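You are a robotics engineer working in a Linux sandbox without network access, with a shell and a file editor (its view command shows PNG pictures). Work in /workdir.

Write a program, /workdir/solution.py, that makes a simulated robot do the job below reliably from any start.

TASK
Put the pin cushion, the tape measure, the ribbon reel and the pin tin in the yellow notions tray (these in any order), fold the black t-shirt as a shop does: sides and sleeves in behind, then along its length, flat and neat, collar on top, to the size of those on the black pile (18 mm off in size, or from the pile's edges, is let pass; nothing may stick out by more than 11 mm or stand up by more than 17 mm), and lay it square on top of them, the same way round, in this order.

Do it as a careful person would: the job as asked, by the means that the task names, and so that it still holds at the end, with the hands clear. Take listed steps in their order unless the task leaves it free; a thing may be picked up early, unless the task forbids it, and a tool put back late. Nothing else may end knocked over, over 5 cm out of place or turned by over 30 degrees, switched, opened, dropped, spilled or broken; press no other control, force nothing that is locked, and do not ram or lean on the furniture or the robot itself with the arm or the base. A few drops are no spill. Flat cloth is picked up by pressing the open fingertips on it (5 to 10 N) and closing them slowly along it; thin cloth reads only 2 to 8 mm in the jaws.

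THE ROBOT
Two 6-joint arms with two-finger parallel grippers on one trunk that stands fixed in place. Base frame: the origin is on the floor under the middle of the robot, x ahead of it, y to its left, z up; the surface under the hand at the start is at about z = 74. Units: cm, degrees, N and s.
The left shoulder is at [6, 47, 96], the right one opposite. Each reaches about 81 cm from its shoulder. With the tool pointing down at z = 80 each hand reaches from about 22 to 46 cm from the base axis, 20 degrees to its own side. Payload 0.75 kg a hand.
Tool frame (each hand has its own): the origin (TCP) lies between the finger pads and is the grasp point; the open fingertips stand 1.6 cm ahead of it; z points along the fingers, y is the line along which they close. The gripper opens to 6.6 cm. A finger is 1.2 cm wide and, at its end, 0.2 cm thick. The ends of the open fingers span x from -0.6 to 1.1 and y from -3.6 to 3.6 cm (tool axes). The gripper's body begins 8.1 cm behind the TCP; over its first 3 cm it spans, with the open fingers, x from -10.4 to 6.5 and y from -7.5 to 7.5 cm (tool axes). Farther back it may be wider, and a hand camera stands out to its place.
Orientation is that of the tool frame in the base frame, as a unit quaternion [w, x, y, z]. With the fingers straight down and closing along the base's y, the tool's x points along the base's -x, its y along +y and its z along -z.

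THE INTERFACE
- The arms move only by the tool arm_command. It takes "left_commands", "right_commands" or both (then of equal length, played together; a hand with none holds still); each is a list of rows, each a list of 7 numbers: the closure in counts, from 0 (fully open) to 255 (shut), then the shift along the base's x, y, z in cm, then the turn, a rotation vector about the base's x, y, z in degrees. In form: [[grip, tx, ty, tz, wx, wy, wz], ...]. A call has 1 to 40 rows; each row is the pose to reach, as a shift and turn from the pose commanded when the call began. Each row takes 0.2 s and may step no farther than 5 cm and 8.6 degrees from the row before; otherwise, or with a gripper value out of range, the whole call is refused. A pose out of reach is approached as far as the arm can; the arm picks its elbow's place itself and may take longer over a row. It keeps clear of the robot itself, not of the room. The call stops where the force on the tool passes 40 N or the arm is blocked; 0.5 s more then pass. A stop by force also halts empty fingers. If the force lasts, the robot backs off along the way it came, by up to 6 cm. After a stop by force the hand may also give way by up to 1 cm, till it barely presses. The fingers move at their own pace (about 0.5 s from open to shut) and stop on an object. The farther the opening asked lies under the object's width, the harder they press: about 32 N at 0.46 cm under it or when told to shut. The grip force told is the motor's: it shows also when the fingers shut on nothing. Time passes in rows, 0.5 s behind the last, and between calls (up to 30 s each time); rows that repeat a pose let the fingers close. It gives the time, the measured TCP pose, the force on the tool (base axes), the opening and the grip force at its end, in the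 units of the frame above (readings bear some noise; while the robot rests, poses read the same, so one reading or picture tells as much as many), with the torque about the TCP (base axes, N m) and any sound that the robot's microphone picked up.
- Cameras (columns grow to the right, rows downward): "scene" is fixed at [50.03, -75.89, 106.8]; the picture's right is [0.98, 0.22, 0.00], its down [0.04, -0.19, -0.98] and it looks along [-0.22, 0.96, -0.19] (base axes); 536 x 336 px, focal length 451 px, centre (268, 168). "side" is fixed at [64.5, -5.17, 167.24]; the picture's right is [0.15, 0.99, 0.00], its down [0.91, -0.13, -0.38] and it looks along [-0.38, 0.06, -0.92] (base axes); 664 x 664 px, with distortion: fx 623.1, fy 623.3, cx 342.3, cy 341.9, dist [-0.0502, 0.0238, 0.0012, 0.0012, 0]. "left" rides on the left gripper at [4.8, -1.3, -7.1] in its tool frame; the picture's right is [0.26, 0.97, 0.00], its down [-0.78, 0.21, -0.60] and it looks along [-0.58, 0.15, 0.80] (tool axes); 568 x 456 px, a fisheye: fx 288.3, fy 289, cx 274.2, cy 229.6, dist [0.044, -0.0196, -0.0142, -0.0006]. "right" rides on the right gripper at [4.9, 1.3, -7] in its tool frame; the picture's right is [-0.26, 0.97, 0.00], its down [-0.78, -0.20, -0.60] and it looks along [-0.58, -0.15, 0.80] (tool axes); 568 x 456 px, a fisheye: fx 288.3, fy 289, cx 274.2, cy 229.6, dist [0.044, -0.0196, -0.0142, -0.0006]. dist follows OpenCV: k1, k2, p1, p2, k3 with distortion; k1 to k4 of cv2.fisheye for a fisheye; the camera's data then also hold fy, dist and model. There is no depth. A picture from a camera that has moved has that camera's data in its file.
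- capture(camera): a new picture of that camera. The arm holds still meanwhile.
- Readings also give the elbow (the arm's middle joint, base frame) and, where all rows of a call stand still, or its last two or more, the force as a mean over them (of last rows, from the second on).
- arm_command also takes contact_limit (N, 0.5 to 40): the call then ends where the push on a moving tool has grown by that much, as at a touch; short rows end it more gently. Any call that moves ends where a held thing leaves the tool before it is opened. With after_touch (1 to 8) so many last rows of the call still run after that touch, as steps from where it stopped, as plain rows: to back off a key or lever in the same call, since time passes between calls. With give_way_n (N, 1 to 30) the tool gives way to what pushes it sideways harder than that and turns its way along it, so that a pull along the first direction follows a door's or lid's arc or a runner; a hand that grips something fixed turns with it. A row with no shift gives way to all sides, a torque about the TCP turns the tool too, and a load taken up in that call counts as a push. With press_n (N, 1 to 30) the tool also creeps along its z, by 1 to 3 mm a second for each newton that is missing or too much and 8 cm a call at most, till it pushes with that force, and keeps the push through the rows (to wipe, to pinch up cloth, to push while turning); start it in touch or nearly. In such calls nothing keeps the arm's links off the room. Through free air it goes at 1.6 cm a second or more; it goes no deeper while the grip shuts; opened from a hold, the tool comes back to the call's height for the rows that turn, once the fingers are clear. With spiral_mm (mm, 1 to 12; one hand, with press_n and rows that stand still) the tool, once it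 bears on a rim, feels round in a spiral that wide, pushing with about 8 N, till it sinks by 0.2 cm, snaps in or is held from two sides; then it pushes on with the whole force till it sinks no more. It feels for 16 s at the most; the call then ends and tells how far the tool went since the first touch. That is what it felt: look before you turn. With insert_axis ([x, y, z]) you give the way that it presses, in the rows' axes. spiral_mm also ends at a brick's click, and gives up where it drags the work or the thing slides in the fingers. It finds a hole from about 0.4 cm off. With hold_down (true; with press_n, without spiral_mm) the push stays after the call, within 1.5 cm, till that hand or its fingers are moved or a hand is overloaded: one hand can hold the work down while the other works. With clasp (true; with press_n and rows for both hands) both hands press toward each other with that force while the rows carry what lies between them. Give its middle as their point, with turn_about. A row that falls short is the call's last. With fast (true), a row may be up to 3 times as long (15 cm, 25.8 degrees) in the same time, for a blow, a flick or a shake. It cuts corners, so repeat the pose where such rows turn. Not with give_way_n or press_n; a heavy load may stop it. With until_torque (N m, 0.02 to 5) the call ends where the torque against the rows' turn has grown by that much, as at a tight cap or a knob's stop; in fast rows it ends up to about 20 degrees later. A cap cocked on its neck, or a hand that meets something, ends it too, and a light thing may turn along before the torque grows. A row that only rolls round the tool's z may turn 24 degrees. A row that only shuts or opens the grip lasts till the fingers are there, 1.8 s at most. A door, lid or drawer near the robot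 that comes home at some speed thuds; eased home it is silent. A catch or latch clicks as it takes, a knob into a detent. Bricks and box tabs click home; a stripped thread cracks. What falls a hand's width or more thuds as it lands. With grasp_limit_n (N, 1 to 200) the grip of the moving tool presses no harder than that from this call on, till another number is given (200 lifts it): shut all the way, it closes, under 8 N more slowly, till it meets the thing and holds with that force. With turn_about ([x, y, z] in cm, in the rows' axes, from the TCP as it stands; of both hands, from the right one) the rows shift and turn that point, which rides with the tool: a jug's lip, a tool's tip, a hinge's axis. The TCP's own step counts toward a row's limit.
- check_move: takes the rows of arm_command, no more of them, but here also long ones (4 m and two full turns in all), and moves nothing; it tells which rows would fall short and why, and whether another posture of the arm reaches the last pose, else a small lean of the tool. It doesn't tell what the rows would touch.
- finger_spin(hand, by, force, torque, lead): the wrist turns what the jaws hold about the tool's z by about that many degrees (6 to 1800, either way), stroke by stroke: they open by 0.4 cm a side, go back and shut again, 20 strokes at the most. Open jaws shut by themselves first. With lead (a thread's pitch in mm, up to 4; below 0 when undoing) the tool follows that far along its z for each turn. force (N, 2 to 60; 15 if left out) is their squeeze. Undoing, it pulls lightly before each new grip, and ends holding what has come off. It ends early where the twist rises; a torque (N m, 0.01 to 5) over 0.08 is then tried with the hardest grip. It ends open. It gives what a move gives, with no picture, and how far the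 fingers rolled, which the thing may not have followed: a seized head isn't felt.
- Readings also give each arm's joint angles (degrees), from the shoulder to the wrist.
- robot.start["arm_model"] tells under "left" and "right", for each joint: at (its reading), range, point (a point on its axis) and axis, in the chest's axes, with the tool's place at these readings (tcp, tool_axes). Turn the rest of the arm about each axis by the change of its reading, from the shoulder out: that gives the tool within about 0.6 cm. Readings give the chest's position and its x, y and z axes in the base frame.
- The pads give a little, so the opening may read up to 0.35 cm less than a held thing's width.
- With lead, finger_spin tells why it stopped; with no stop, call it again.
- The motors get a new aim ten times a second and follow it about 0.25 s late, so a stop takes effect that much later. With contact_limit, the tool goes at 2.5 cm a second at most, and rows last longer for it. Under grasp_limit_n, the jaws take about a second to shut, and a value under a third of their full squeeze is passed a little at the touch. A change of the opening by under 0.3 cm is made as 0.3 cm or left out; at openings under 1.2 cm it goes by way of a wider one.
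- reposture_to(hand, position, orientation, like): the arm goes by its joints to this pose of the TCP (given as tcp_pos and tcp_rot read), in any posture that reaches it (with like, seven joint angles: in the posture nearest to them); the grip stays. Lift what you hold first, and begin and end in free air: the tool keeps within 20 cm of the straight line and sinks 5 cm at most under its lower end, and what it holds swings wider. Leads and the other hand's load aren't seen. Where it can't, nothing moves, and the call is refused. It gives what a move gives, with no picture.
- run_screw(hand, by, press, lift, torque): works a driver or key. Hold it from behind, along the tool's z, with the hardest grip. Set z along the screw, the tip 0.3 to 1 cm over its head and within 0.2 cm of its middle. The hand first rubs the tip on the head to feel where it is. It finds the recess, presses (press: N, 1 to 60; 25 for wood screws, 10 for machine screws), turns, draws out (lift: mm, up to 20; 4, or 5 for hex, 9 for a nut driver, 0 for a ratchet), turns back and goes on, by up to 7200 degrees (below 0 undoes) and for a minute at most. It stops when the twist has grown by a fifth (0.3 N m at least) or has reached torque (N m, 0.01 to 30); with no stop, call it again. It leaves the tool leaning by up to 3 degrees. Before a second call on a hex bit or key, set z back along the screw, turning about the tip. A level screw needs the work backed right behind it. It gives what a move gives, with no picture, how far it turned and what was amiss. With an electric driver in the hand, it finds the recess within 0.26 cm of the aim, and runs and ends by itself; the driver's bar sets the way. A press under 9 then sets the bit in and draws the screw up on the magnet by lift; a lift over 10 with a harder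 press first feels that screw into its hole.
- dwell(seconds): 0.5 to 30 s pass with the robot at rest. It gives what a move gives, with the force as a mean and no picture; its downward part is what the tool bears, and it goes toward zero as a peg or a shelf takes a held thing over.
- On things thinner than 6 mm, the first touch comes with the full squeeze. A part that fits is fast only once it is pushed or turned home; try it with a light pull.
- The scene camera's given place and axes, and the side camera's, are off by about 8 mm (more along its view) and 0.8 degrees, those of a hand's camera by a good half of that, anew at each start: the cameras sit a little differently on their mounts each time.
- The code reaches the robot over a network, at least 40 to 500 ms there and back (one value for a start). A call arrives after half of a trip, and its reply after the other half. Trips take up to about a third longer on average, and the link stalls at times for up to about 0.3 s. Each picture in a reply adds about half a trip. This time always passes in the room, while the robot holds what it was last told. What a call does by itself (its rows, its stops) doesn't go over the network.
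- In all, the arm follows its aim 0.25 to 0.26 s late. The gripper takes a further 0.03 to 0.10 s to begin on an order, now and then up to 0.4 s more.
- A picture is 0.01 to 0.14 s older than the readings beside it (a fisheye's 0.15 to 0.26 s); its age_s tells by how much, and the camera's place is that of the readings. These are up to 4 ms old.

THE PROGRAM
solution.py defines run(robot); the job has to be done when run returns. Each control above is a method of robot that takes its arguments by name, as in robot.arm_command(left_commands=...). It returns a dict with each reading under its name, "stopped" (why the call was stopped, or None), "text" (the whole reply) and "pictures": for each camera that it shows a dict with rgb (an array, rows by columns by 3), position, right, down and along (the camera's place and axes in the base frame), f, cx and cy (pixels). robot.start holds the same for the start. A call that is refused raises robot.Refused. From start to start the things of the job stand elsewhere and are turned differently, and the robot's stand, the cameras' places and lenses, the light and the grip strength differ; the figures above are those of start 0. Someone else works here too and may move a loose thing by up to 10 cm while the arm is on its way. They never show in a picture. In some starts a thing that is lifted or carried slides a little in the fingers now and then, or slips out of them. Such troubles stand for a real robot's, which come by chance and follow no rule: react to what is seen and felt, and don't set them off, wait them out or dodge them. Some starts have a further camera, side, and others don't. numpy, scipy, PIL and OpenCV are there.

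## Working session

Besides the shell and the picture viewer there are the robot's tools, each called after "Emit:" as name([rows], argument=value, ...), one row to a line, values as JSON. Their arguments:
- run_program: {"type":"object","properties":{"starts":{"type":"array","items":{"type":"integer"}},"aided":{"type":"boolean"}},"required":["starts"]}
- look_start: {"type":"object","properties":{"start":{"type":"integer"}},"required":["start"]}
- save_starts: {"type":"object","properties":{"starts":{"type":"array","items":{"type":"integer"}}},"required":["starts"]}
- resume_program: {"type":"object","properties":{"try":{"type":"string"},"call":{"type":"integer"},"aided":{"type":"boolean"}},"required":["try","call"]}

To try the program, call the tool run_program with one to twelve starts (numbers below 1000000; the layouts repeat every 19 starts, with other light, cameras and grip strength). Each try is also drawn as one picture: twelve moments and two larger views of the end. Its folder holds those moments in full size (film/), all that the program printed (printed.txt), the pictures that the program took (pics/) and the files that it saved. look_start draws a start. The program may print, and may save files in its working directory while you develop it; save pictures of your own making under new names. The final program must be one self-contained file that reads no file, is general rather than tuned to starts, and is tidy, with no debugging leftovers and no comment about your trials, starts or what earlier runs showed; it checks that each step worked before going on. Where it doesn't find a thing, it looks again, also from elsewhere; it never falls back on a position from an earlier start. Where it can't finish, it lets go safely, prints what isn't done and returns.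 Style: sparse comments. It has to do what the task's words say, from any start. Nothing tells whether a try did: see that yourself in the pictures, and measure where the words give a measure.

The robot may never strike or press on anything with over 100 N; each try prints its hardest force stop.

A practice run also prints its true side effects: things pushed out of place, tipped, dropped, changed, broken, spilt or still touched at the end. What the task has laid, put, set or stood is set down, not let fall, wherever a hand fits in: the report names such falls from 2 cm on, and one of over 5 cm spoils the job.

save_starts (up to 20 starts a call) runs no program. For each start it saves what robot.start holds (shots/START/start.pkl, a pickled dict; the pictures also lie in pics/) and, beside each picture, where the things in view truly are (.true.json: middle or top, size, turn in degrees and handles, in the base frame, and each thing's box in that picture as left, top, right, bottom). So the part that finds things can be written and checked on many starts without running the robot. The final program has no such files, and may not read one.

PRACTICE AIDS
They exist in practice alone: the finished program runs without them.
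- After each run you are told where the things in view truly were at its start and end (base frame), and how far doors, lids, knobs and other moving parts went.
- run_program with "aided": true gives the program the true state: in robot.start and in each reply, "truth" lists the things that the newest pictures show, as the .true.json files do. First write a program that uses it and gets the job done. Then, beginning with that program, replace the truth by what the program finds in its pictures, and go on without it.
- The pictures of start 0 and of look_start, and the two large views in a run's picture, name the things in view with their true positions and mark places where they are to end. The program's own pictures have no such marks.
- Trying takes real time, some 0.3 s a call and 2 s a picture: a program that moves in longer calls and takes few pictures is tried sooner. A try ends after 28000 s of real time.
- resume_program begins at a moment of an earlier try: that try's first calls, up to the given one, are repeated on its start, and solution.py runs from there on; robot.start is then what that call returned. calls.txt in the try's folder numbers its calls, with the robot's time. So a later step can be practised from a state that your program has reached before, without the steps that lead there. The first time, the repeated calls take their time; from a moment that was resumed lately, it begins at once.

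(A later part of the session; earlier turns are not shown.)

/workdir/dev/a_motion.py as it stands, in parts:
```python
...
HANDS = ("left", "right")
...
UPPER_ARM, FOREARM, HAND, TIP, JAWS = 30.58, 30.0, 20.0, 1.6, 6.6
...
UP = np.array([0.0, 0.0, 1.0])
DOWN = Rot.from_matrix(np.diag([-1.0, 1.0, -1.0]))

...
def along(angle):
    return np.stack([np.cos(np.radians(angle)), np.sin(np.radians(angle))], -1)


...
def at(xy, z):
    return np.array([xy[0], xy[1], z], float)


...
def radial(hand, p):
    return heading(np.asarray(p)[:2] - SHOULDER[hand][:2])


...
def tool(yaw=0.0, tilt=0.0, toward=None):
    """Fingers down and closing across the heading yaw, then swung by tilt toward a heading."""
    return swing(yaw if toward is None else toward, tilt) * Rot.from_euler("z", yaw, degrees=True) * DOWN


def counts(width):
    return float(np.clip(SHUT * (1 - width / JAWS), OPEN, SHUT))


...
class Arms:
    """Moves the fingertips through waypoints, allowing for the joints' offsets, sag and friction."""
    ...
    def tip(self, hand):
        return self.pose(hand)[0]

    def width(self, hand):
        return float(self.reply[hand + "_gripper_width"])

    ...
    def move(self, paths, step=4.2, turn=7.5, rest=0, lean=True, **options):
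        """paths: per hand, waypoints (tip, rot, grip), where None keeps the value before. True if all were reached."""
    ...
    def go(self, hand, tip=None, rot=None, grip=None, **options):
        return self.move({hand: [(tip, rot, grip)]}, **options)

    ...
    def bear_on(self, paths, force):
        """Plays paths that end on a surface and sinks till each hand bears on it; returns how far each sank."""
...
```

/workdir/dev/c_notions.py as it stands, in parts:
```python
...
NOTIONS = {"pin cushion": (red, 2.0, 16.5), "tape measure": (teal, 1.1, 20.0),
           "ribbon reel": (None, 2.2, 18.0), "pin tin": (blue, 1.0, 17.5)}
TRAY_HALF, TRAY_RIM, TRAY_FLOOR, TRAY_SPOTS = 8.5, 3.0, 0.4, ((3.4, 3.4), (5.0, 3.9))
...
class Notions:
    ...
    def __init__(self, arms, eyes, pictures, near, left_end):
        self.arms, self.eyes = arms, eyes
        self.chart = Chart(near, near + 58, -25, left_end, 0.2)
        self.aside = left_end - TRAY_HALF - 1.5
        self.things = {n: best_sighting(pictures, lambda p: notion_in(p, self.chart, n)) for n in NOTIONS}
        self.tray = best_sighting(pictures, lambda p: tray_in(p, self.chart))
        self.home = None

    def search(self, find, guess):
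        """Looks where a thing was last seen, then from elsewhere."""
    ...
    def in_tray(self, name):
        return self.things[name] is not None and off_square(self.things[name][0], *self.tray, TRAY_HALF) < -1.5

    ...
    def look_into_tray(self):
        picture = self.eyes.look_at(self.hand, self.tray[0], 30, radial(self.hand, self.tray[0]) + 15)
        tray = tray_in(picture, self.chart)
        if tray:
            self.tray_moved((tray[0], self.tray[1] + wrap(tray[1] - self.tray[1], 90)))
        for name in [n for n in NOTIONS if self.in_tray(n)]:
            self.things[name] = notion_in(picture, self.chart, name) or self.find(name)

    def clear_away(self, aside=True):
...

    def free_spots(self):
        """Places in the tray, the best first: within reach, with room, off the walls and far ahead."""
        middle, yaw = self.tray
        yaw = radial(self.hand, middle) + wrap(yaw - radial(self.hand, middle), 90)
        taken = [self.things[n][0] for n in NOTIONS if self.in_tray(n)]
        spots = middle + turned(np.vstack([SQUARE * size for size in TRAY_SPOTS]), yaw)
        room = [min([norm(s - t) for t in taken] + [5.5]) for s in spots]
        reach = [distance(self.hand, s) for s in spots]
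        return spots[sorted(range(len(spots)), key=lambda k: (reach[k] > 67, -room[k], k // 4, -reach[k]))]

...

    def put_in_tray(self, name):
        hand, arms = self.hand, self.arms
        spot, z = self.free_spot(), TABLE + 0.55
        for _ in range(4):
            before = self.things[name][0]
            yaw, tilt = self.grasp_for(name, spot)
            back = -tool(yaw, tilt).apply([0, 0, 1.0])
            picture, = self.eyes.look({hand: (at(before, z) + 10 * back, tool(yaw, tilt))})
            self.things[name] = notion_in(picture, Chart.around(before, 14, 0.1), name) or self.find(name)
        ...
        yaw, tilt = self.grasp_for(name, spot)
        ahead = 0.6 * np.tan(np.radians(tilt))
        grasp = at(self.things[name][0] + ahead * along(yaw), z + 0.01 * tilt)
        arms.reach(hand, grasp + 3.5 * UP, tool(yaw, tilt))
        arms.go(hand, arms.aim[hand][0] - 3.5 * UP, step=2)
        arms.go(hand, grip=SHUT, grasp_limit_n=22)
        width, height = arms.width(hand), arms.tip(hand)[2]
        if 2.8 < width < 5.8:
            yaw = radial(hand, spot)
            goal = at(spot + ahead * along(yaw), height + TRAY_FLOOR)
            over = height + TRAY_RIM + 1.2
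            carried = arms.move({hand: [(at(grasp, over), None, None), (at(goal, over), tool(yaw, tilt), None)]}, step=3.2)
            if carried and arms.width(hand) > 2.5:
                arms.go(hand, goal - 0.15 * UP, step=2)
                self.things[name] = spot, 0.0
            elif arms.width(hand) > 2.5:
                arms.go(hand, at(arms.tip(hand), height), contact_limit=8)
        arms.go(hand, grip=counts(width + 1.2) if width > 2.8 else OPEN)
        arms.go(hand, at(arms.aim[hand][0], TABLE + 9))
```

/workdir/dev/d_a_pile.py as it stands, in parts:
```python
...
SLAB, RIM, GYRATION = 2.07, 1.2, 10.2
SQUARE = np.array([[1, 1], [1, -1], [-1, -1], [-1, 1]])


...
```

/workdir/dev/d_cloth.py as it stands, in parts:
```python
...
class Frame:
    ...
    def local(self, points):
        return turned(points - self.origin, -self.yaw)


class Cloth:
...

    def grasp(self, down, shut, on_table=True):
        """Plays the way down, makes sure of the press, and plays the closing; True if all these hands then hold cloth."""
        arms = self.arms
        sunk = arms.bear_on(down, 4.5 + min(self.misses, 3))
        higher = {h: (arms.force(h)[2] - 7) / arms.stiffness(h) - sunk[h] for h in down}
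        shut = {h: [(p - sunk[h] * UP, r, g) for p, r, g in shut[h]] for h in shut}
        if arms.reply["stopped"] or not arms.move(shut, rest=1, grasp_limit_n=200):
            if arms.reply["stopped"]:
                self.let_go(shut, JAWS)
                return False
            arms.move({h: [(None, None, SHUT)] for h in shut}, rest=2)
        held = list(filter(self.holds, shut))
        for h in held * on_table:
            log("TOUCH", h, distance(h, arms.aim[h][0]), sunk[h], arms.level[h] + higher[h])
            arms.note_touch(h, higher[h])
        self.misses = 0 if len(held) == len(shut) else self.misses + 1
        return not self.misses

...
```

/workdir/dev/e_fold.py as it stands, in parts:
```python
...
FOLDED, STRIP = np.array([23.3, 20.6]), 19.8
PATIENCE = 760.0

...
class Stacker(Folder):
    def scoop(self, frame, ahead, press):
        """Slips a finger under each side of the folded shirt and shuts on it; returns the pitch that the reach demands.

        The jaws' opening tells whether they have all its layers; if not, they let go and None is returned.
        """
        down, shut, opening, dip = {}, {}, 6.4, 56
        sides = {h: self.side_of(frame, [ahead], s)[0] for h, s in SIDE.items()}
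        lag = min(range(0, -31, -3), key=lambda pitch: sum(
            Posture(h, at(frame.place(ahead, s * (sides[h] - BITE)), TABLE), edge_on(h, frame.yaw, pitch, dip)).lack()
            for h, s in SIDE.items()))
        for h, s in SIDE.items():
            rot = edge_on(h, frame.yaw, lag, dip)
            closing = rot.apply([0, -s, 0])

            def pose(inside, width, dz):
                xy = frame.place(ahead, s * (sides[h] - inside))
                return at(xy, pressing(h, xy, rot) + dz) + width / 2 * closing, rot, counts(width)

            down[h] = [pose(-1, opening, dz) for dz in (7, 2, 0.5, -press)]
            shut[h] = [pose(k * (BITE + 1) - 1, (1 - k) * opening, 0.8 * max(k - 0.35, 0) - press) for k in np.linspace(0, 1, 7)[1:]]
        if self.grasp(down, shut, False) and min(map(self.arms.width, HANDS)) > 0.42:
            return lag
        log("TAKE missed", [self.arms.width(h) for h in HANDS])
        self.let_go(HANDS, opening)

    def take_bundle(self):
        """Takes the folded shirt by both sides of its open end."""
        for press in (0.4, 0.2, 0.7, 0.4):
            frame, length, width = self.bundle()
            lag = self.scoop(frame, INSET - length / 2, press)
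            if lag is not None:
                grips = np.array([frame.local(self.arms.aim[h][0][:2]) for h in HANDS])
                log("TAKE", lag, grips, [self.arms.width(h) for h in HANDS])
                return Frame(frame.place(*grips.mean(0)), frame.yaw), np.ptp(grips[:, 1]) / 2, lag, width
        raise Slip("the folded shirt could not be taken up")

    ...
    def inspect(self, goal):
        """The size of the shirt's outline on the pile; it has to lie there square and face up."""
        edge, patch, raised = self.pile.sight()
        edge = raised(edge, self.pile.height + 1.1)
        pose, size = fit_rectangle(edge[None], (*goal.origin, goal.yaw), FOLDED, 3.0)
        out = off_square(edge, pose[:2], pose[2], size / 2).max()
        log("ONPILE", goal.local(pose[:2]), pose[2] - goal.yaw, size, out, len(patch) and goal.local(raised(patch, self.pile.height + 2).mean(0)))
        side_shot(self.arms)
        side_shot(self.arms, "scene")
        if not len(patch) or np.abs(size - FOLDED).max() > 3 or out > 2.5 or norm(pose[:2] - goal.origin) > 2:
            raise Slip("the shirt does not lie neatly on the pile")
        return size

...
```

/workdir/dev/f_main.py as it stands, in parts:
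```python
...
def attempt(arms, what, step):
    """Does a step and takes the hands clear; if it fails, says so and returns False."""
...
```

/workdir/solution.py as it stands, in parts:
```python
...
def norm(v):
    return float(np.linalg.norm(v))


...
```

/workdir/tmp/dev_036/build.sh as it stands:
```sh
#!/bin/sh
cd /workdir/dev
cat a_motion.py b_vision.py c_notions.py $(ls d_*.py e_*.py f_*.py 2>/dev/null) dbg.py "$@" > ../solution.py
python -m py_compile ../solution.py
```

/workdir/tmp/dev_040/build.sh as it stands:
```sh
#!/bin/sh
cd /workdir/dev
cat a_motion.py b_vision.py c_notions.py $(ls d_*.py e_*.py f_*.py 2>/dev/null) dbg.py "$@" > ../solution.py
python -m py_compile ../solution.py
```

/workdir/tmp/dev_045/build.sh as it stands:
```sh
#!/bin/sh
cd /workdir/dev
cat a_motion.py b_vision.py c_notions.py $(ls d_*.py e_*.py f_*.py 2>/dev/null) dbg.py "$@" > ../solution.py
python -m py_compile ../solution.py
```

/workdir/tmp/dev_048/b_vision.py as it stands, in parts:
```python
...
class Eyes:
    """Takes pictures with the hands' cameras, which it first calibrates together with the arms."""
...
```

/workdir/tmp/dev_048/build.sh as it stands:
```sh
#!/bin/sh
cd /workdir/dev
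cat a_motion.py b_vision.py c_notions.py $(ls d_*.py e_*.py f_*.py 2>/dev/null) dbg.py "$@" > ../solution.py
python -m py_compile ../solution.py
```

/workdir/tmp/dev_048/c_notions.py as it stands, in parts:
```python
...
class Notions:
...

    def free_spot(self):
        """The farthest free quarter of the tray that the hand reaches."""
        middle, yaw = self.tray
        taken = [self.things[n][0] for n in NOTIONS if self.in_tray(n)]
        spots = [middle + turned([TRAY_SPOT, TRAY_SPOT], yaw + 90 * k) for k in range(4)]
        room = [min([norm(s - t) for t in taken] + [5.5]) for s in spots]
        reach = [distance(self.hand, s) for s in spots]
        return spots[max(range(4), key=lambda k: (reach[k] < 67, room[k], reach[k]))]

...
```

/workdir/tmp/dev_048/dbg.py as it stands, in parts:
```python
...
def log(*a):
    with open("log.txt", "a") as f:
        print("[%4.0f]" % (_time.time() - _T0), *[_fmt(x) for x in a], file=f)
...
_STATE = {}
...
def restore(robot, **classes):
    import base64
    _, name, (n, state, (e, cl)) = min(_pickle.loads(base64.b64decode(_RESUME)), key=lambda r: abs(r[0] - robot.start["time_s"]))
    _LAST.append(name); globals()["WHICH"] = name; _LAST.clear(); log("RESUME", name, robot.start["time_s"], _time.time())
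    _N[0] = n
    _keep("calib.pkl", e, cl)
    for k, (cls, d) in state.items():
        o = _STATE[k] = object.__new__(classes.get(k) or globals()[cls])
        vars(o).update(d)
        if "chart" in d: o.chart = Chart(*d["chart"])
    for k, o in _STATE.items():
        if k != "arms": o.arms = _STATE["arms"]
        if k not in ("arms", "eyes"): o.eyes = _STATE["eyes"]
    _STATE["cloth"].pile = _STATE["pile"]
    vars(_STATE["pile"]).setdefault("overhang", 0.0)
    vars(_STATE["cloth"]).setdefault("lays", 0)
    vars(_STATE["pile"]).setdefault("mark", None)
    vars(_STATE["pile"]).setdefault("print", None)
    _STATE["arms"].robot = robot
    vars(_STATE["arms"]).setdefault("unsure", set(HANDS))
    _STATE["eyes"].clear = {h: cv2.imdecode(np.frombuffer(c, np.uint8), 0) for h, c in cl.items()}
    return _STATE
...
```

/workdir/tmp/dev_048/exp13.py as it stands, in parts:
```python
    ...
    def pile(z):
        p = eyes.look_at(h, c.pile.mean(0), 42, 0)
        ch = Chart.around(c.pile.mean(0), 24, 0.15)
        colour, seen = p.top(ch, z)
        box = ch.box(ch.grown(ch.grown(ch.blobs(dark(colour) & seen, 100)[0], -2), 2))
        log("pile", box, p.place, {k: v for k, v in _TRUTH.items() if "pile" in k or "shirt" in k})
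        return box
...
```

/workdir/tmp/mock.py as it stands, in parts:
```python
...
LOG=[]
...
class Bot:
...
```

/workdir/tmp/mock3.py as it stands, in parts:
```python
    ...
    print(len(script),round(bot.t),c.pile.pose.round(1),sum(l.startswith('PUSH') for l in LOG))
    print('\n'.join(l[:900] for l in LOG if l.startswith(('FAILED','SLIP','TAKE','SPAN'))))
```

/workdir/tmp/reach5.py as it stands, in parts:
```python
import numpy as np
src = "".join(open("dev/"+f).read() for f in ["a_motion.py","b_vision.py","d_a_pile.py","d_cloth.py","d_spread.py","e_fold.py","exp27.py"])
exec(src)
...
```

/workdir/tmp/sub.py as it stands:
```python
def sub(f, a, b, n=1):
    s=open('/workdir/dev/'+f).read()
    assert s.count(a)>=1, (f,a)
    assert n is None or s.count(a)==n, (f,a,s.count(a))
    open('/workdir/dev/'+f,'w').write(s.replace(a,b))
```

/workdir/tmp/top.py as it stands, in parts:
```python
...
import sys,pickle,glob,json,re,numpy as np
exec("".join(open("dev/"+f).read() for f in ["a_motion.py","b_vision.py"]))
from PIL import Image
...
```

```bash
cd /workdir; python - <<'E'
exec(open('tmp/sub.py').read())
s=open('dev/c_notions.py').read()
a=s.index('''            yaw = radial(hand, spot)
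            goal =''')
b=s.index('''        arms.go(hand, grip=counts(width + 1.2)''')
s=s[:a]+'''            outward = radial(hand, spot)
            if self.set_down(at(spot + ahead * along(outward), height + TRAY_FLOOR), tool(outward, tilt), height):
                self.things[name] = spot, 0.0
            elif arms.width(hand) > 2.5:
                self.barred.append(spot)
                self.set_down(at(grasp, height), tool(yaw, tilt), height)
'''+s[b:]
s=s.replace('''    def put_in_tray(self, name):''','''    def set_down(self, goal, rot, height):
        """Carries a notion, taken at that height, just clear of the tray's rim; False if it is lost or comes down on something."""
        hand, arms, over = self.hand, self.arms, height + TRAY_RIM + 1.2
        carried = arms.move({hand: [(at(arms.aim[hand][0], over), None, None), (at(goal, over), rot, None)]}, step=3.2)
        if arms.width(hand) > 2.5:
            arms.go(hand, at(goal if carried else arms.tip(hand), goal[2] - 0.15), step=2, contact_limit=12)
        return carried and arms.width(hand) > 2.5 and arms.tip(hand)[2] < goal[2] + 1.3

    def put_in_tray(self, name):''')
open('dev/c_notions.py','w').write(s)
sub('c_notions.py','''        self.home = None
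''','''        self.home, self.barred = None, []
''')
sub('c_notions.py','''for n in NOTIONS if self.in_tray(n)]
        spots''','''for n in NOTIONS if self.in_tray(n)] + self.barred[-1:]
        spots''')
sub('c_notions.py','''    def free_spots(self):
        """Places in the tray, the best first: within reach, with room, off the walls and far ahead."""''','''    def free_spot(self):
        """The best place in the tray: within reach, with room, off the walls and far ahead."""''')
sub('c_notions.py','''spots[sorted(range(len(spots)), key''','''spots[min(range(len(spots)), key''')
sub('c_notions.py','''        if arms.width(hand) > 2.5:
            arms.go(hand, at(goal if carried else arms.tip(hand), goal[2] - 0.15), step=2, contact_limit=12)
        return carried and arms.width(hand) > 2.5 and arms.tip(hand)[2] < goal[2] + 1.3
''','''        if not carried or arms.width(hand) < 2.5:
            return False
        arms.go(hand, goal - 0.15 * UP, step=2, contact_limit=12)
        return arms.tip(hand)[2] < goal[2] + 1.3
''')
sub('d_a_pile.py','''SQUARE = np.array([[1, 1], [1, -1], [-1, -1], [-1, 1]])
''','')
sub('a_motion.py','''DOWN = Rot''','''SQUARE = np.array([[1, 1], [1, -1], [-1, -1], [-1, 1]])
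DOWN = Rot''')
sub('dbg.py','''    _STATE["cloth"].pile = _STATE["pile"]
''','''    _STATE["cloth"].pile, _STATE["cloth"].notions = _STATE["pile"], _STATE["notions"]
    for k, d in {"arms": dict(level={h: 0.0 for h in HANDS}, touches={h: [] for h in HANDS}), "cloth": dict(misses=0), "pile": dict(clearance=0.0, barred=[]), "notions": dict(barred=[])}.items():
        for a, v in d.items(): vars(_STATE[k]).setdefault(a, v)
''')
E
cat tmp/mock.py; ls tmp/*.py | tr '\n' ' '
```

```text
"""ideal arms + scripted silhouettes: smoke test of solution.py's cloth code"""
import os,sys,pickle,tempfile,traceback
exec(open('/workdir/solution.py').read())
os.chdir(tempfile.mkdtemp())
_keep=lambda *a:0; _snapshot=lambda:0
LOG=[]
def log(*a): LOG.append(' '.join(str(_fmt(x)) for x in a))
side_shot=lambda *a:0
class Bot:
    Refused=KeyError
    def __init__(s):
        s.start=pickle.load(open('/workdir/shots/0/start.pkl','rb')); s.r=dict(s.start); s.cmd={}; s.t=0
        for h in HANDS:
            w,x,y,z=s.r[h+'_tcp_rot']; s.cmd[h]=(np.array(s.r[h+'_tcp_pos'],float),Rot.from_quat([x,y,z,w]))
    def arm_command(s,**k):
        r=dict(s.r,stopped=None,text='')
        for h in HANDS:
            rows=k.get(h+'_commands')
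            if rows:
                rows=np.array(rows); assert len(rows)<=40 and 0<=rows[:,0].min() and rows[:,0].max()<=255
                P=np.vstack([[0,0,0],rows[:,1:4]]); R=Rot.from_rotvec(np.vstack([[0,0,0],rows[:,4:]]),degrees=True); m=3 if k.get('fast') else 1
                assert np.linalg.norm(np.diff(P,axis=0),axis=1).max()<=5*m and np.degrees((R[1:]*R[:-1].inv()).magnitude()).max()<=8.6*m
                p,q=s.cmd[h]; worst=max((Posture(h,p+P[i]+(R[i]*q).apply([0,0,TIP]),R[i]*q).lack(0),i) for i in range(1,len(P)))
                if worst[0]>0.3: print('  LACK',h,round(worst[0],1),np.round(p+P[worst[1]],0),[Posture(h,p+P[i]+(R[i]*q).apply([0,0,TIP]),R[i]*q).angles[3:].round().tolist() for i in (0,worst[1],-1)],[f.name for f in traceback.extract_stack()][-6:-3])
                if os.environ.get('T') and any(f.name==os.environ['T'] for f in traceback.extract_stack()): print(h,[(np.round(p+P[i]).astype(int).tolist(),int(np.degrees(np.arccos(-(R[i]*q).as_matrix()[2,2]))),int(Posture(h,p+P[i]+(R[i]*q).apply([0,0,TIP]),R[i]*q).angles[5])) for i in range(len(P)-1,0,-6)][::-1])
                s.cmd[h]=p,q=p+P[-1],R[-1]*q
                tip,rot=Posture(h,p+q.apply([0,0,TIP]),q).changed(Posture(h,p+q.apply([0,0,TIP]),q).sag()); x,y,z,w=rot.as_quat()
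                r[h+'_tcp_pos'],r[h+'_tcp_rot'],r[h+'_gripper_width']=tip-rot.apply([0,0,TIP]),[w,x,y,z],max(JAWS*(1-rows[-1,0]/255),0.4); n=len(rows)
        s.t+=0.2*n+0.8; r['time_s']=s.t; s.r=r; return r
def rect(x0,x1,y0,y1): return np.array([[x0,y0],[x1,y0],[x1,y1],[x0,y1]],float)
def shirt(top,y=0): return np.vstack([SHAPE,SHAPE[::-1]*[1,-1]])+[top,y]
def make(near,script):
    bot=Bot(); arms=Arms(bot); eyes=Eyes(arms); eyes.picture=lambda h:None
    c=object.__new__(Stacker); c.arms,c.eyes,c.near,c.takes,c.lays=arms,eyes,near,0,0
    c.chart=Chart(near+.3,near+58,-55,48,.3); c.pile=Pile(arms,eyes,near,(50,-60,10))
    def sil(pictures):
        poly=script.pop(0); c.pictures=pictures
        c.mask=cv2.fillPoly(np.zeros(c.chart.x.shape,np.uint8),[np.round((np.array(poly)-c.chart.origin)[:,::-1]/.3).astype(np.int32)],1)>0; c.print=c.mask&False; c.seen=c.mask|True
        return True
    c.silhouette=sil; c.collar_end=lambda line,top:(line,top)
    def sight():
        p=c.pile; K=np.vstack([p.corners(),p.corners()[:1]]); K=p.pose[:2]+(K-p.pose[:2])*(1.07 if not p.beside else 1)
        e=np.vstack([np.linspace(K[i],K[i+1],100) for i in range(4)]); return e,p.pose[:2]+np.outer(np.linspace(-8,4,300),along(p.pose[2]))+.01*np.random.randn(300,2),lambda q,z:q
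    c.pile.sight=sight
    return bot,c
if __name__=='__main__':
  for near,m in ((18.75,1),(29,-1),(34,1)):
    heap=rect(46,66,-30,-10); T=np.clip(64.5,near+35,near+40.5); G=max(near+2.5,28)+48.5; x0=max(near+3.5,26.5); e=max(near+3.5,31.5); A=max(near+16,45)
    half=[[T,5],[T-3,10.5],[T-20,10.5],[T-48,17],[T-48,-17],[T-19,-17],[T-9,-24.5],[T,-5]]
    cone=np.array([[T,5],[T-3,10.5],[T-20,10.5],[T-48,17],[T-48,-17],[T-20,-10.5],[T-3,-10.5],[T,-5]]); one=cone.copy(); one[3]=[T-48,10.5]
    script=[heap,heap,[[near+12,-3],[near+20,-20],[near+3,-30]],[[near+12,-7],[near+20,20],[near+3,30]]]
    if near<20: script+=[[[x0,27],[x0+20,14],[x0+31,13],[x0+25,-12],[x0,-27]],[[28,24],[33,17],[69,17],[69,-17],[33,-17],[28,-24]],[[28,24],[33,17],[58,17],[58,-17],[33,-17],[28,-24]]]
    else: script+=[np.array([[x0,26],[x0+24,-4],[x0,-26]])*[1,m],np.array([[e-1,-14],[e+32,-20],[e+38,22],[e+20,28],[e-1,26]])*[1,m]]
    script+=[shirt(71,3)]+([shirt(64)] if near<20 else [])+([shirt(T)])+[half,cone,cone+[G-T,0],one+[G-T,0],rect(G-48,G,-10.5,10.5),rect(38,62,-10.5,10.5)]+2*[rect(A-12,A+12,6.5,27.5)]
    bot,c=make(near,script); print('near',near); LOG.clear()
    try: attempt(c.arms,'shirt',c.stack); attempt(c.arms,'back',c.pile.put_back)
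    except IndexError: traceback.print_exc(); print('\n'.join(l[:150] for l in LOG if l[0]!='#'))
    print(len(script),round(bot.t),c.pile.pose.round(1),sum(l.startswith('PUSH') for l in LOG))
tmp/cov.py tmp/fr.py tmp/fr2.py tmp/h.py tmp/ld.py tmp/lev.py tmp/mock.py tmp/mock2.py tmp/mock3.py tmp/mont.py tmp/op.py tmp/pl.py tmp/pm.py tmp/pr.py tmp/pu.py tmp/q.py tmp/reach2.py tmp/reach3.py tmp/reach4.py tmp/reach5.py tmp/s.py tmp/seq.py tmp/sh.py tmp/sub.py tmp/t.py tmp/t2.py tmp/top.py tmp/top0.py tmp/tpl.py tmp/tw.py tmp/v.py tmp/w.py tmp/z.py 
```

```bash
cd /workdir; python - <<'E'
s=open('tmp/mock.py').read()
s=s.replace("max(JAWS*(1-rows[-1,0]/255),0.4); n=len(rows)","max(JAWS*(1-rows[-1,0]/255),s.W); n=len(rows); r[h+'_force']=[0,0,max(0,(74.9+(h=='left')*.4-.6*(h=='right')-tip[2])*12)]")
s=s.replace("    Refused=KeyError\n","    Refused=KeyError; W=0.6\n")
s=s.replace("c.takes,c.lays=arms,eyes,near,0,0","c.takes,c.lays,c.misses=arms,eyes,near,0,0,0; c.notions=type('N',(),{'tray':(np.array([64.,40]),0.)})")
open('tmp/mock.py','w').write(s)
s=open('tmp/mock3.py').read()
s=s.replace("10.2","9.9").replace("'TAKE','SPAN'","'TAKE','SPAN','TOUCH','AHEAD'")
open('tmp/mock3.py','w').write(s)
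E
cat > tmp/mock4.py <<'E'
exec(open('/workdir/tmp/mock.py').read().split("if __name__")[0])
bot=Bot(); bot.W=4.6; arms=Arms(bot); eyes=Eyes(arms); eyes.picture=lambda h:None
n=object.__new__(Notions); n.arms,n.eyes,n.aside,n.home,n.barred,n.chart=arms,eyes,34,None,[],None
n.things={k:(np.array(p,float),0.) for k,p in zip(NOTIONS,[(36,24),(40,2),(35,12),(33,4)])}; n.tray=(np.array([59.5,5]),12.7)
notion_in=lambda p,c,name:n.things[name]
tray_in=lambda p,c:n.tray
sl=n.slide_tray
def slide(*a):
    bot.W=0.2; sl(*a); bot.W=4.6
n.slide_tray=slide
sd=n.set_down; k=[0]
def sdn(*a):
    k[0]+=1; r=sd(*a); print('set',a[0].round(1),r); return r and k[0]!=2
n.set_down=sdn
print(attempt(arms,'x',n.clear_away),n.things,n.tray,bot.t); print(attempt(arms,'x',n.put_back_tray),attempt(arms,'x',lambda:n.clear_away(False)),n.things,n.tray)
print('\n'.join(l[:900] for l in LOG if l.startswith('FAILED')))
E
dev/build.sh; python tmp/mock3.py 2>&1 | cut -c1-200; python tmp/mock4.py
```

```text
near 18.75
  LACK right 4.3 [ 47. -47.  94.] [[13.0, 81.0, 49.0], [17.0, 62.0, 179.0], [16.0, 59.0, -138.0]] ['push', 'move', '<genexpr>']
  LACK left 3.2 [ 26.   5. 106.] [[-82.0, 73.0, 1.0], [-111.0, 64.0, -36.0], [-111.0, 64.0, -36.0]] ['bear', 'move', '<genexpr>']
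  LACK left 7.4 [39.  5. 89.] [[-111.0, 64.0, -36.0], [-125.0, 62.0, -72.0], [-102.0, 46.0, -120.0]] ['bear', 'move', '<genexpr>']
  LACK right 2.4 [ 40. -18.  87.] [[94.0, 83.0, 34.0], [108.0, 72.0, 72.0], [93.0, 58.0, 112.0]] ['bear', 'move', '<genexpr>']
  LACK left 0.5 [46.  4. 87.] [[-102.0, 46.0, -120.0], [-102.0, 45.0, -122.0], [-52.0, 52.0, -1.0]] ['slip_out', 'move', '<genexpr>']
  LACK right 3.8 [ 39. -20.  94.] [[-17.0, 71.0, -73.0], [-19.0, 66.0, -178.0], [-22.0, 54.0, 114.0]] ['push', 'move', '<genexpr>']
True True
0 300 [ 50.  -60.1  10.6] 7
TOUCH left 49.77 0.0 1.06
TOUCH right 50.01 0.0 0.21
AHEAD [1.6, 0.0]
TOUCH left 38.98 0.0 0.92
TOUCH right 39.06 0.25 -0.1
TOUCH left 45.9 0.29 0.67
TOUCH right 45.73 0.29 -0.33
TAKE -9 [[-7.05, 6.45], [-7.05, -6.45]] [0.6, 0.6]
near 34
  LACK left 1.6 [ 31.   6. 106.] [[-79.0, 70.0, 10.0], [-105.0, 68.0, -40.0], [-105.0, 68.0, -40.0]] ['bear', 'move', '<genexpr>']
  LACK left 7.2 [45.  7. 88.] [[-105.0, 68.0, -40.0], [-124.0, 62.0, -60.0], [-110.0, 45.0, -98.0]] ['bear', 'move', '<genexpr>']
  LACK right 2.9 [ 45. -17.  87.] [[93.0, 84.0, 37.0], [110.0, 72.0, 59.0], [101.0, 56.0, 94.0]] ['bear', 'move', '<genexpr>']
  LACK left 3.1 [50.  6. 87.] [[-110.0, 45.0, -98.0], [-110.0, 44.0, -99.0], [-50.0, 56.0, -1.0]] ['slip_out', 'move', '<genexpr>']
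  LACK right 0.4 [ 50. -16.  86.] [[101.0, 56.0, 94.0], [101.0, 55.0, 95.0], [51.0, 64.0, -12.0]] ['slip_out', 'move', '<genexpr>']
True True
0 310 [ 50.5 -59.9  10.7] 8
TOUCH left 58.59 0.0 1.38
TOUCH right 58.84 0.0 0.37
AHEAD [1.45, 0.0]
TOUCH left 44.51 0.0 1.0
TOUCH right 44.58 0.28 0.01
TOUCH left 50.74 0.32 0.73
TOUCH right 50.58 0.32 -0.26
TAKE -27 [[-7.8, 6.45], [-7.8, -6.45]] [0.6, 0.6]
set [67.6 30.6 75.3] True
set [67.5 37.4 74.9] True
set [40.1  1.9 74.5] True
set [60.6 30.6 74.9] True
set [60.6 37.4 75. ] True
set [59.  30.1 75. ] True
True {'pin cushion': (array([67.4, 30.6]), 0.0), 'tape measure': (array([60.6, 30.6]), 0.0), 'ribbon reel': (array([60.6, 37.4]), 0.0), 'pin tin': (array([59. , 30.1]), 0.0)} (array([64, 34]), -3.552713678800501e-15) 113.40000000000005
True True {'pin cushion': (array([63.56429454,  2.43065965]), 12.700000000000003), 'tape measure': (array([56.93065965,  0.93570546]), 12.700000000000003), 'ribbon reel': (array([55.43570546,  7.56934035]), 12.700000000000003), 'pin tin': (array([55.47972748,  0.09618426]), 12.700000000000003)} (array([59.5,  5. ]), 12.7)
```

```bash
cd /workdir; cat > tmp/sc.py <<'E'
import glob,re,sys,numpy as np
for d in sorted(glob.glob('runs/%s*'%sys.argv[1])):
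    L=open(d+'/log.txt').read().split('\n'); R=[]; TK=[]
    for l in L:
        m=re.search(r'#(\d+) t=(\S+) ([lr]) (\d+) to (\[.*?\]) tilt (\d+) err (\[.*?\]) F (\[.*?\]) w (\S+) (.*)',l)
        if m: R.append((int(m[1]),m[3],eval(m[5]),int(m[6]),eval(m[7]),eval(m[8]),float(m[9]),m[10]))
        if 'TAKE' in l: TK.append(len(R))
    for k in TK:
      for h in 'lr':
        r=[x for x in R[:k] if x[1]==h]; S=[]
        for a,b in zip(r,r[1:]):
            if 'grasp_limit_n\': 200' in b[7] and a[2][2]<74.8 and a[0]>70 and b[6]>.07:
                dist=np.hypot(a[2][0]-6,a[2][1]-47*(1 if h=='l' else -1)); S.append((a[5][2]-7)*dist/700)
        a,b=[(a,b) for a,b in zip(r,r[1:]) if 'grasp_limit_n\': 200' in b[7]][-1]
        print(d[9:],h,'level %.2f'%np.median(S[-7:]),'down',a[5],'err',a[4],'shut',b[5],b[6],'STOP' if 'limit at' in b[7] else '')
E
python tmp/sc.py 048
```

```text
start2014 l level -0.08 down [-10, 7, 11] err [-0.0, 0.1, 1.0] shut [-5, 4, 5] 0.61 
start2014 r level 0.06 down [-9, -7, 12] err [0.6, -0.0, 1.0] shut [-6, -4, 7] 0.7 
start2016 l level 0.08 down [-12, 9, 16] err [0.5, 0.2, 0.8] shut [0, 0, 4] 3.17 STOP
start2016 r level -0.41 down [-4, -2, 1] err [0.0, 0.2, 0.1] shut [4, 1, 0] 3.23 STOP
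start2017 l level 0.04 down [-12, 9, 14] err [0.7, 0.2, 1.0] shut [-4, 4, 6] 0.83 
start2017 r level -0.27 down [-6, -6, 10] err [0.2, -0.2, 0.7] shut [-5, -4, 4] 0.48 
start2019 l level -0.30 down [-12, 8, 12] err [0.1, 0.1, 0.7] shut [-5, 4, 5] 0.62 
start2019 r level -0.16 down [-12, -8, 12] err [0.1, -0.2, 0.9] shut [-6, -4, 5] 0.62 
start2021 l level -0.34 down [-9, 5, 9] err [0.3, 0.1, 0.9] shut [-6, 3, 6] 0.73 
start2021 r level -0.25 down [-2, -1, 5] err [0.2, -0.1, 0.9] shut [-4, -3, 4] 0.46 
start2023 l level -0.11 down [-13, 9, 14] err [0.4, 0.2, 1.3] shut [-5, 4, 6] 0.79 
start2023 r level -0.08 down [-11, -9, 16] err [0.5, -0.2, 1.1] shut [-4, -4, 5] 0.65 
start2031 l level 0.24 down [-18, 14, 21] err [0.4, 0.1, 1.5] shut [3, -2, 3] 5.44 STOP
start2031 r level -0.25 down [-13, -10, 14] err [0.3, 0.1, 1.1] shut [6, 3, 1] 4.2 STOP
start2032 l level 0.12 down [-16, 12, 19] err [0.3, 0.1, 1.1] shut [-4, 4, 7] 0.66 
start2032 r level -0.28 down [-10, -7, 12] err [0.5, 0.1, 0.8] shut [-6, -4, 5] 0.73 
```

```bash
cd /workdir; python - <<'E'
exec(open('tmp/sub.py').read())
sub('d_cloth.py','def grasp(self, down, shut, on_table=True):','def grasp(self, down, shut, on_table=True, force=4.5):')
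sub('d_cloth.py','arms.bear_on(down, 4.5 + min','arms.bear_on(down, force + min')
sub('e_fold.py','self.grasp(down, shut, False) and','self.grasp(down, shut, False, 7.5) and')
sub('e_fold.py','(0.4, 0.2, 0.7, 0.4)','(0.2, 0, 0.5, 0.2)')
sub('c_notions.py',''' + self.barred[-1:]
''','''
''')
sub('c_notions.py','''[norm(s - t) for t in taken] + [5.5])''','''[norm(s - t) for t in taken] + [norm(s - t) + 4 for t in self.barred] + [5.5])''')
sub('c_notions.py','''                self.things[name] = spot, 0.0
''','''                self.things[name], self.barred = (spot, 0.0), []
''')
sub('e_fold.py','''        if not len(patch) or np.abs(size - FOLDED).max() > 3 or''','''        collar_away = len(patch) and goal.local(raised(patch, self.pile.height + 2).mean(0))[0] < 0
        if not collar_away or np.abs(size - FOLDED).max() > 3 or''')
sub('e_fold.py','PATIENCE = 760.0','PATIENCE = 800.0')
E
dev/build.sh; python tmp/mock3.py 2>&1 | cut -c1-200 | grep -v LACK; python tmp/mock4.py; python -m pyflakes solution.py 2>/dev/null | head; sed -n '/def turn_round/,/def fold(/p' dev/e_fold.py
```

```text
near 18.75
True True
0 301 [ 50.  -60.1  10.6] 7
TOUCH left 49.77 0.0 1.06
TOUCH right 50.01 0.0 0.21
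AHEAD [1.6, 0.0]
TOUCH left 38.98 0.0 0.92
TOUCH right 39.06 0.25 -0.1
TOUCH left 45.9 0.29 0.67
TOUCH right 45.73 0.29 -0.33
TAKE -9 [[-7.05, 6.45], [-7.05, -6.45]] [0.6, 0.6]
near 34
True True
0 311 [ 50.5 -59.9  10.7] 8
TOUCH left 58.59 0.0 1.38
TOUCH right 58.84 0.0 0.37
AHEAD [1.45, 0.0]
TOUCH left 44.51 0.0 1.0
TOUCH right 44.58 0.28 0.01
TOUCH left 50.74 0.32 0.73
TOUCH right 50.58 0.32 -0.26
TAKE -27 [[-7.8, 6.45], [-7.8, -6.45]] [0.6, 0.6]
set [67.6 30.6 75.3] True
set [67.5 37.4 74.9] True
set [40.1  1.9 74.5] True
set [60.6 30.6 74.9] True
set [67.5 37.4 75.1] True
set [60.6 37.4 75. ] True
True {'pin cushion': (array([67.4, 30.6]), 0.0), 'tape measure': (array([60.6, 30.6]), 0.0), 'ribbon reel': (array([67.4, 37.4]), 0.0), 'pin tin': (array([60.6, 37.4]), 0.0)} (array([64, 34]), -3.552713678800501e-15) 113.20000000000006
True True {'pin cushion': (array([63.56429454,  2.43065965]), 12.700000000000003), 'tape measure': (array([56.93065965,  0.93570546]), 12.700000000000003), 'ribbon reel': (array([62.06934035,  9.06429454]), 12.700000000000003), 'pin tin': (array([55.43570546,  7.56934035]), 12.700000000000003)} (array([59.5,  5. ]), 12.7)

    def turn_round(self):
        """Sets the creases, twists the folded shirt half round under one hand, and slides it away to make room for the pile."""
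        frame, length, width = self.bundle()
        self.pat({h: [(frame.place(a, s * (width / 2 - 1.3)), inward(h, frame.yaw)) for a in (length / 2 - 4.5, length / 2 - 13.5)]
                  for h, s in SIDE.items()})
        self.arms.rest("right")
        spot = np.array([max(self.near + 12, 44), 7.0])
        rot = level_tool("left", frame.origin, radial("left", frame.origin))
        sunk = self.arms.bear_on({"left": [(at(frame.origin, TABLE + z), rot, OPEN) for z in (8, 3, 0.9)]}, 3.3)["left"]
        self.arms.move({"left": [(at(spot, TABLE + z), rot, None) for z in (0.8 - sunk, 3, 5)]}, step=2.5)
        turn = 180 - frame.yaw
        for _ in range(3):
            if abs(turn) > 20:
                self.twist(spot, 1.05 * turn)
                frame = self.bundle()[0]
                spot, turn = frame.origin, wrap(-frame.yaw - 45, 180) + 45
        goal = Frame((self.pile.station[0] + 28, 0), 0)
        for _ in range(3):
            if frame.origin[0] < goal.origin[0] - 4 or abs(frame.yaw) > 10:
                self.shove(frame, goal, 62 - goal.origin[0], 7.7, 0.9)
                frame, *size = self.bundle()
        self.pile.beside = frame.origin, frame.yaw, np.array(size) / 2
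        self.arms.rest("left")

    def fold(self):
```

```bash
cd /workdir; python - <<'E'
import re
for s in (2031,2023,2017):
    R=[(int(m[1]),float(m[2])) for m in re.finditer(r'\[ *(\d+)\] #\d+ t=(\S+)',open('runs/048_start%d/log.txt'%s).read())]
    out=[];last=(0,0)
    for a,b in R:
        if b-last[1]>80: out.append('%d:%.1f'%(b,(a-last[0])/(b-last[1]))); last=(a,b)
    print(s,R[-1],' '.join(out))
E
```

```text
2031 (4705, 1115.3) 81:1.6 167:4.5 251:8.8 334:5.8 417:5.9 500:1.6 581:5.9 663:8.2 744:6.7 826:4.1 908:1.0 989:1.1 1071:1.0
2023 (5362, 1005.8) 82:1.7 162:6.6 244:7.4 328:7.3 413:8.0 499:10.0 581:5.8 664:4.2 745:3.6 825:3.4 907:3.7 990:2.6
2017 (3161, 665.6) 80:1.7 163:3.7 245:9.4 328:5.8 408:4.4 495:3.5 579:5.1 661:4.5
```

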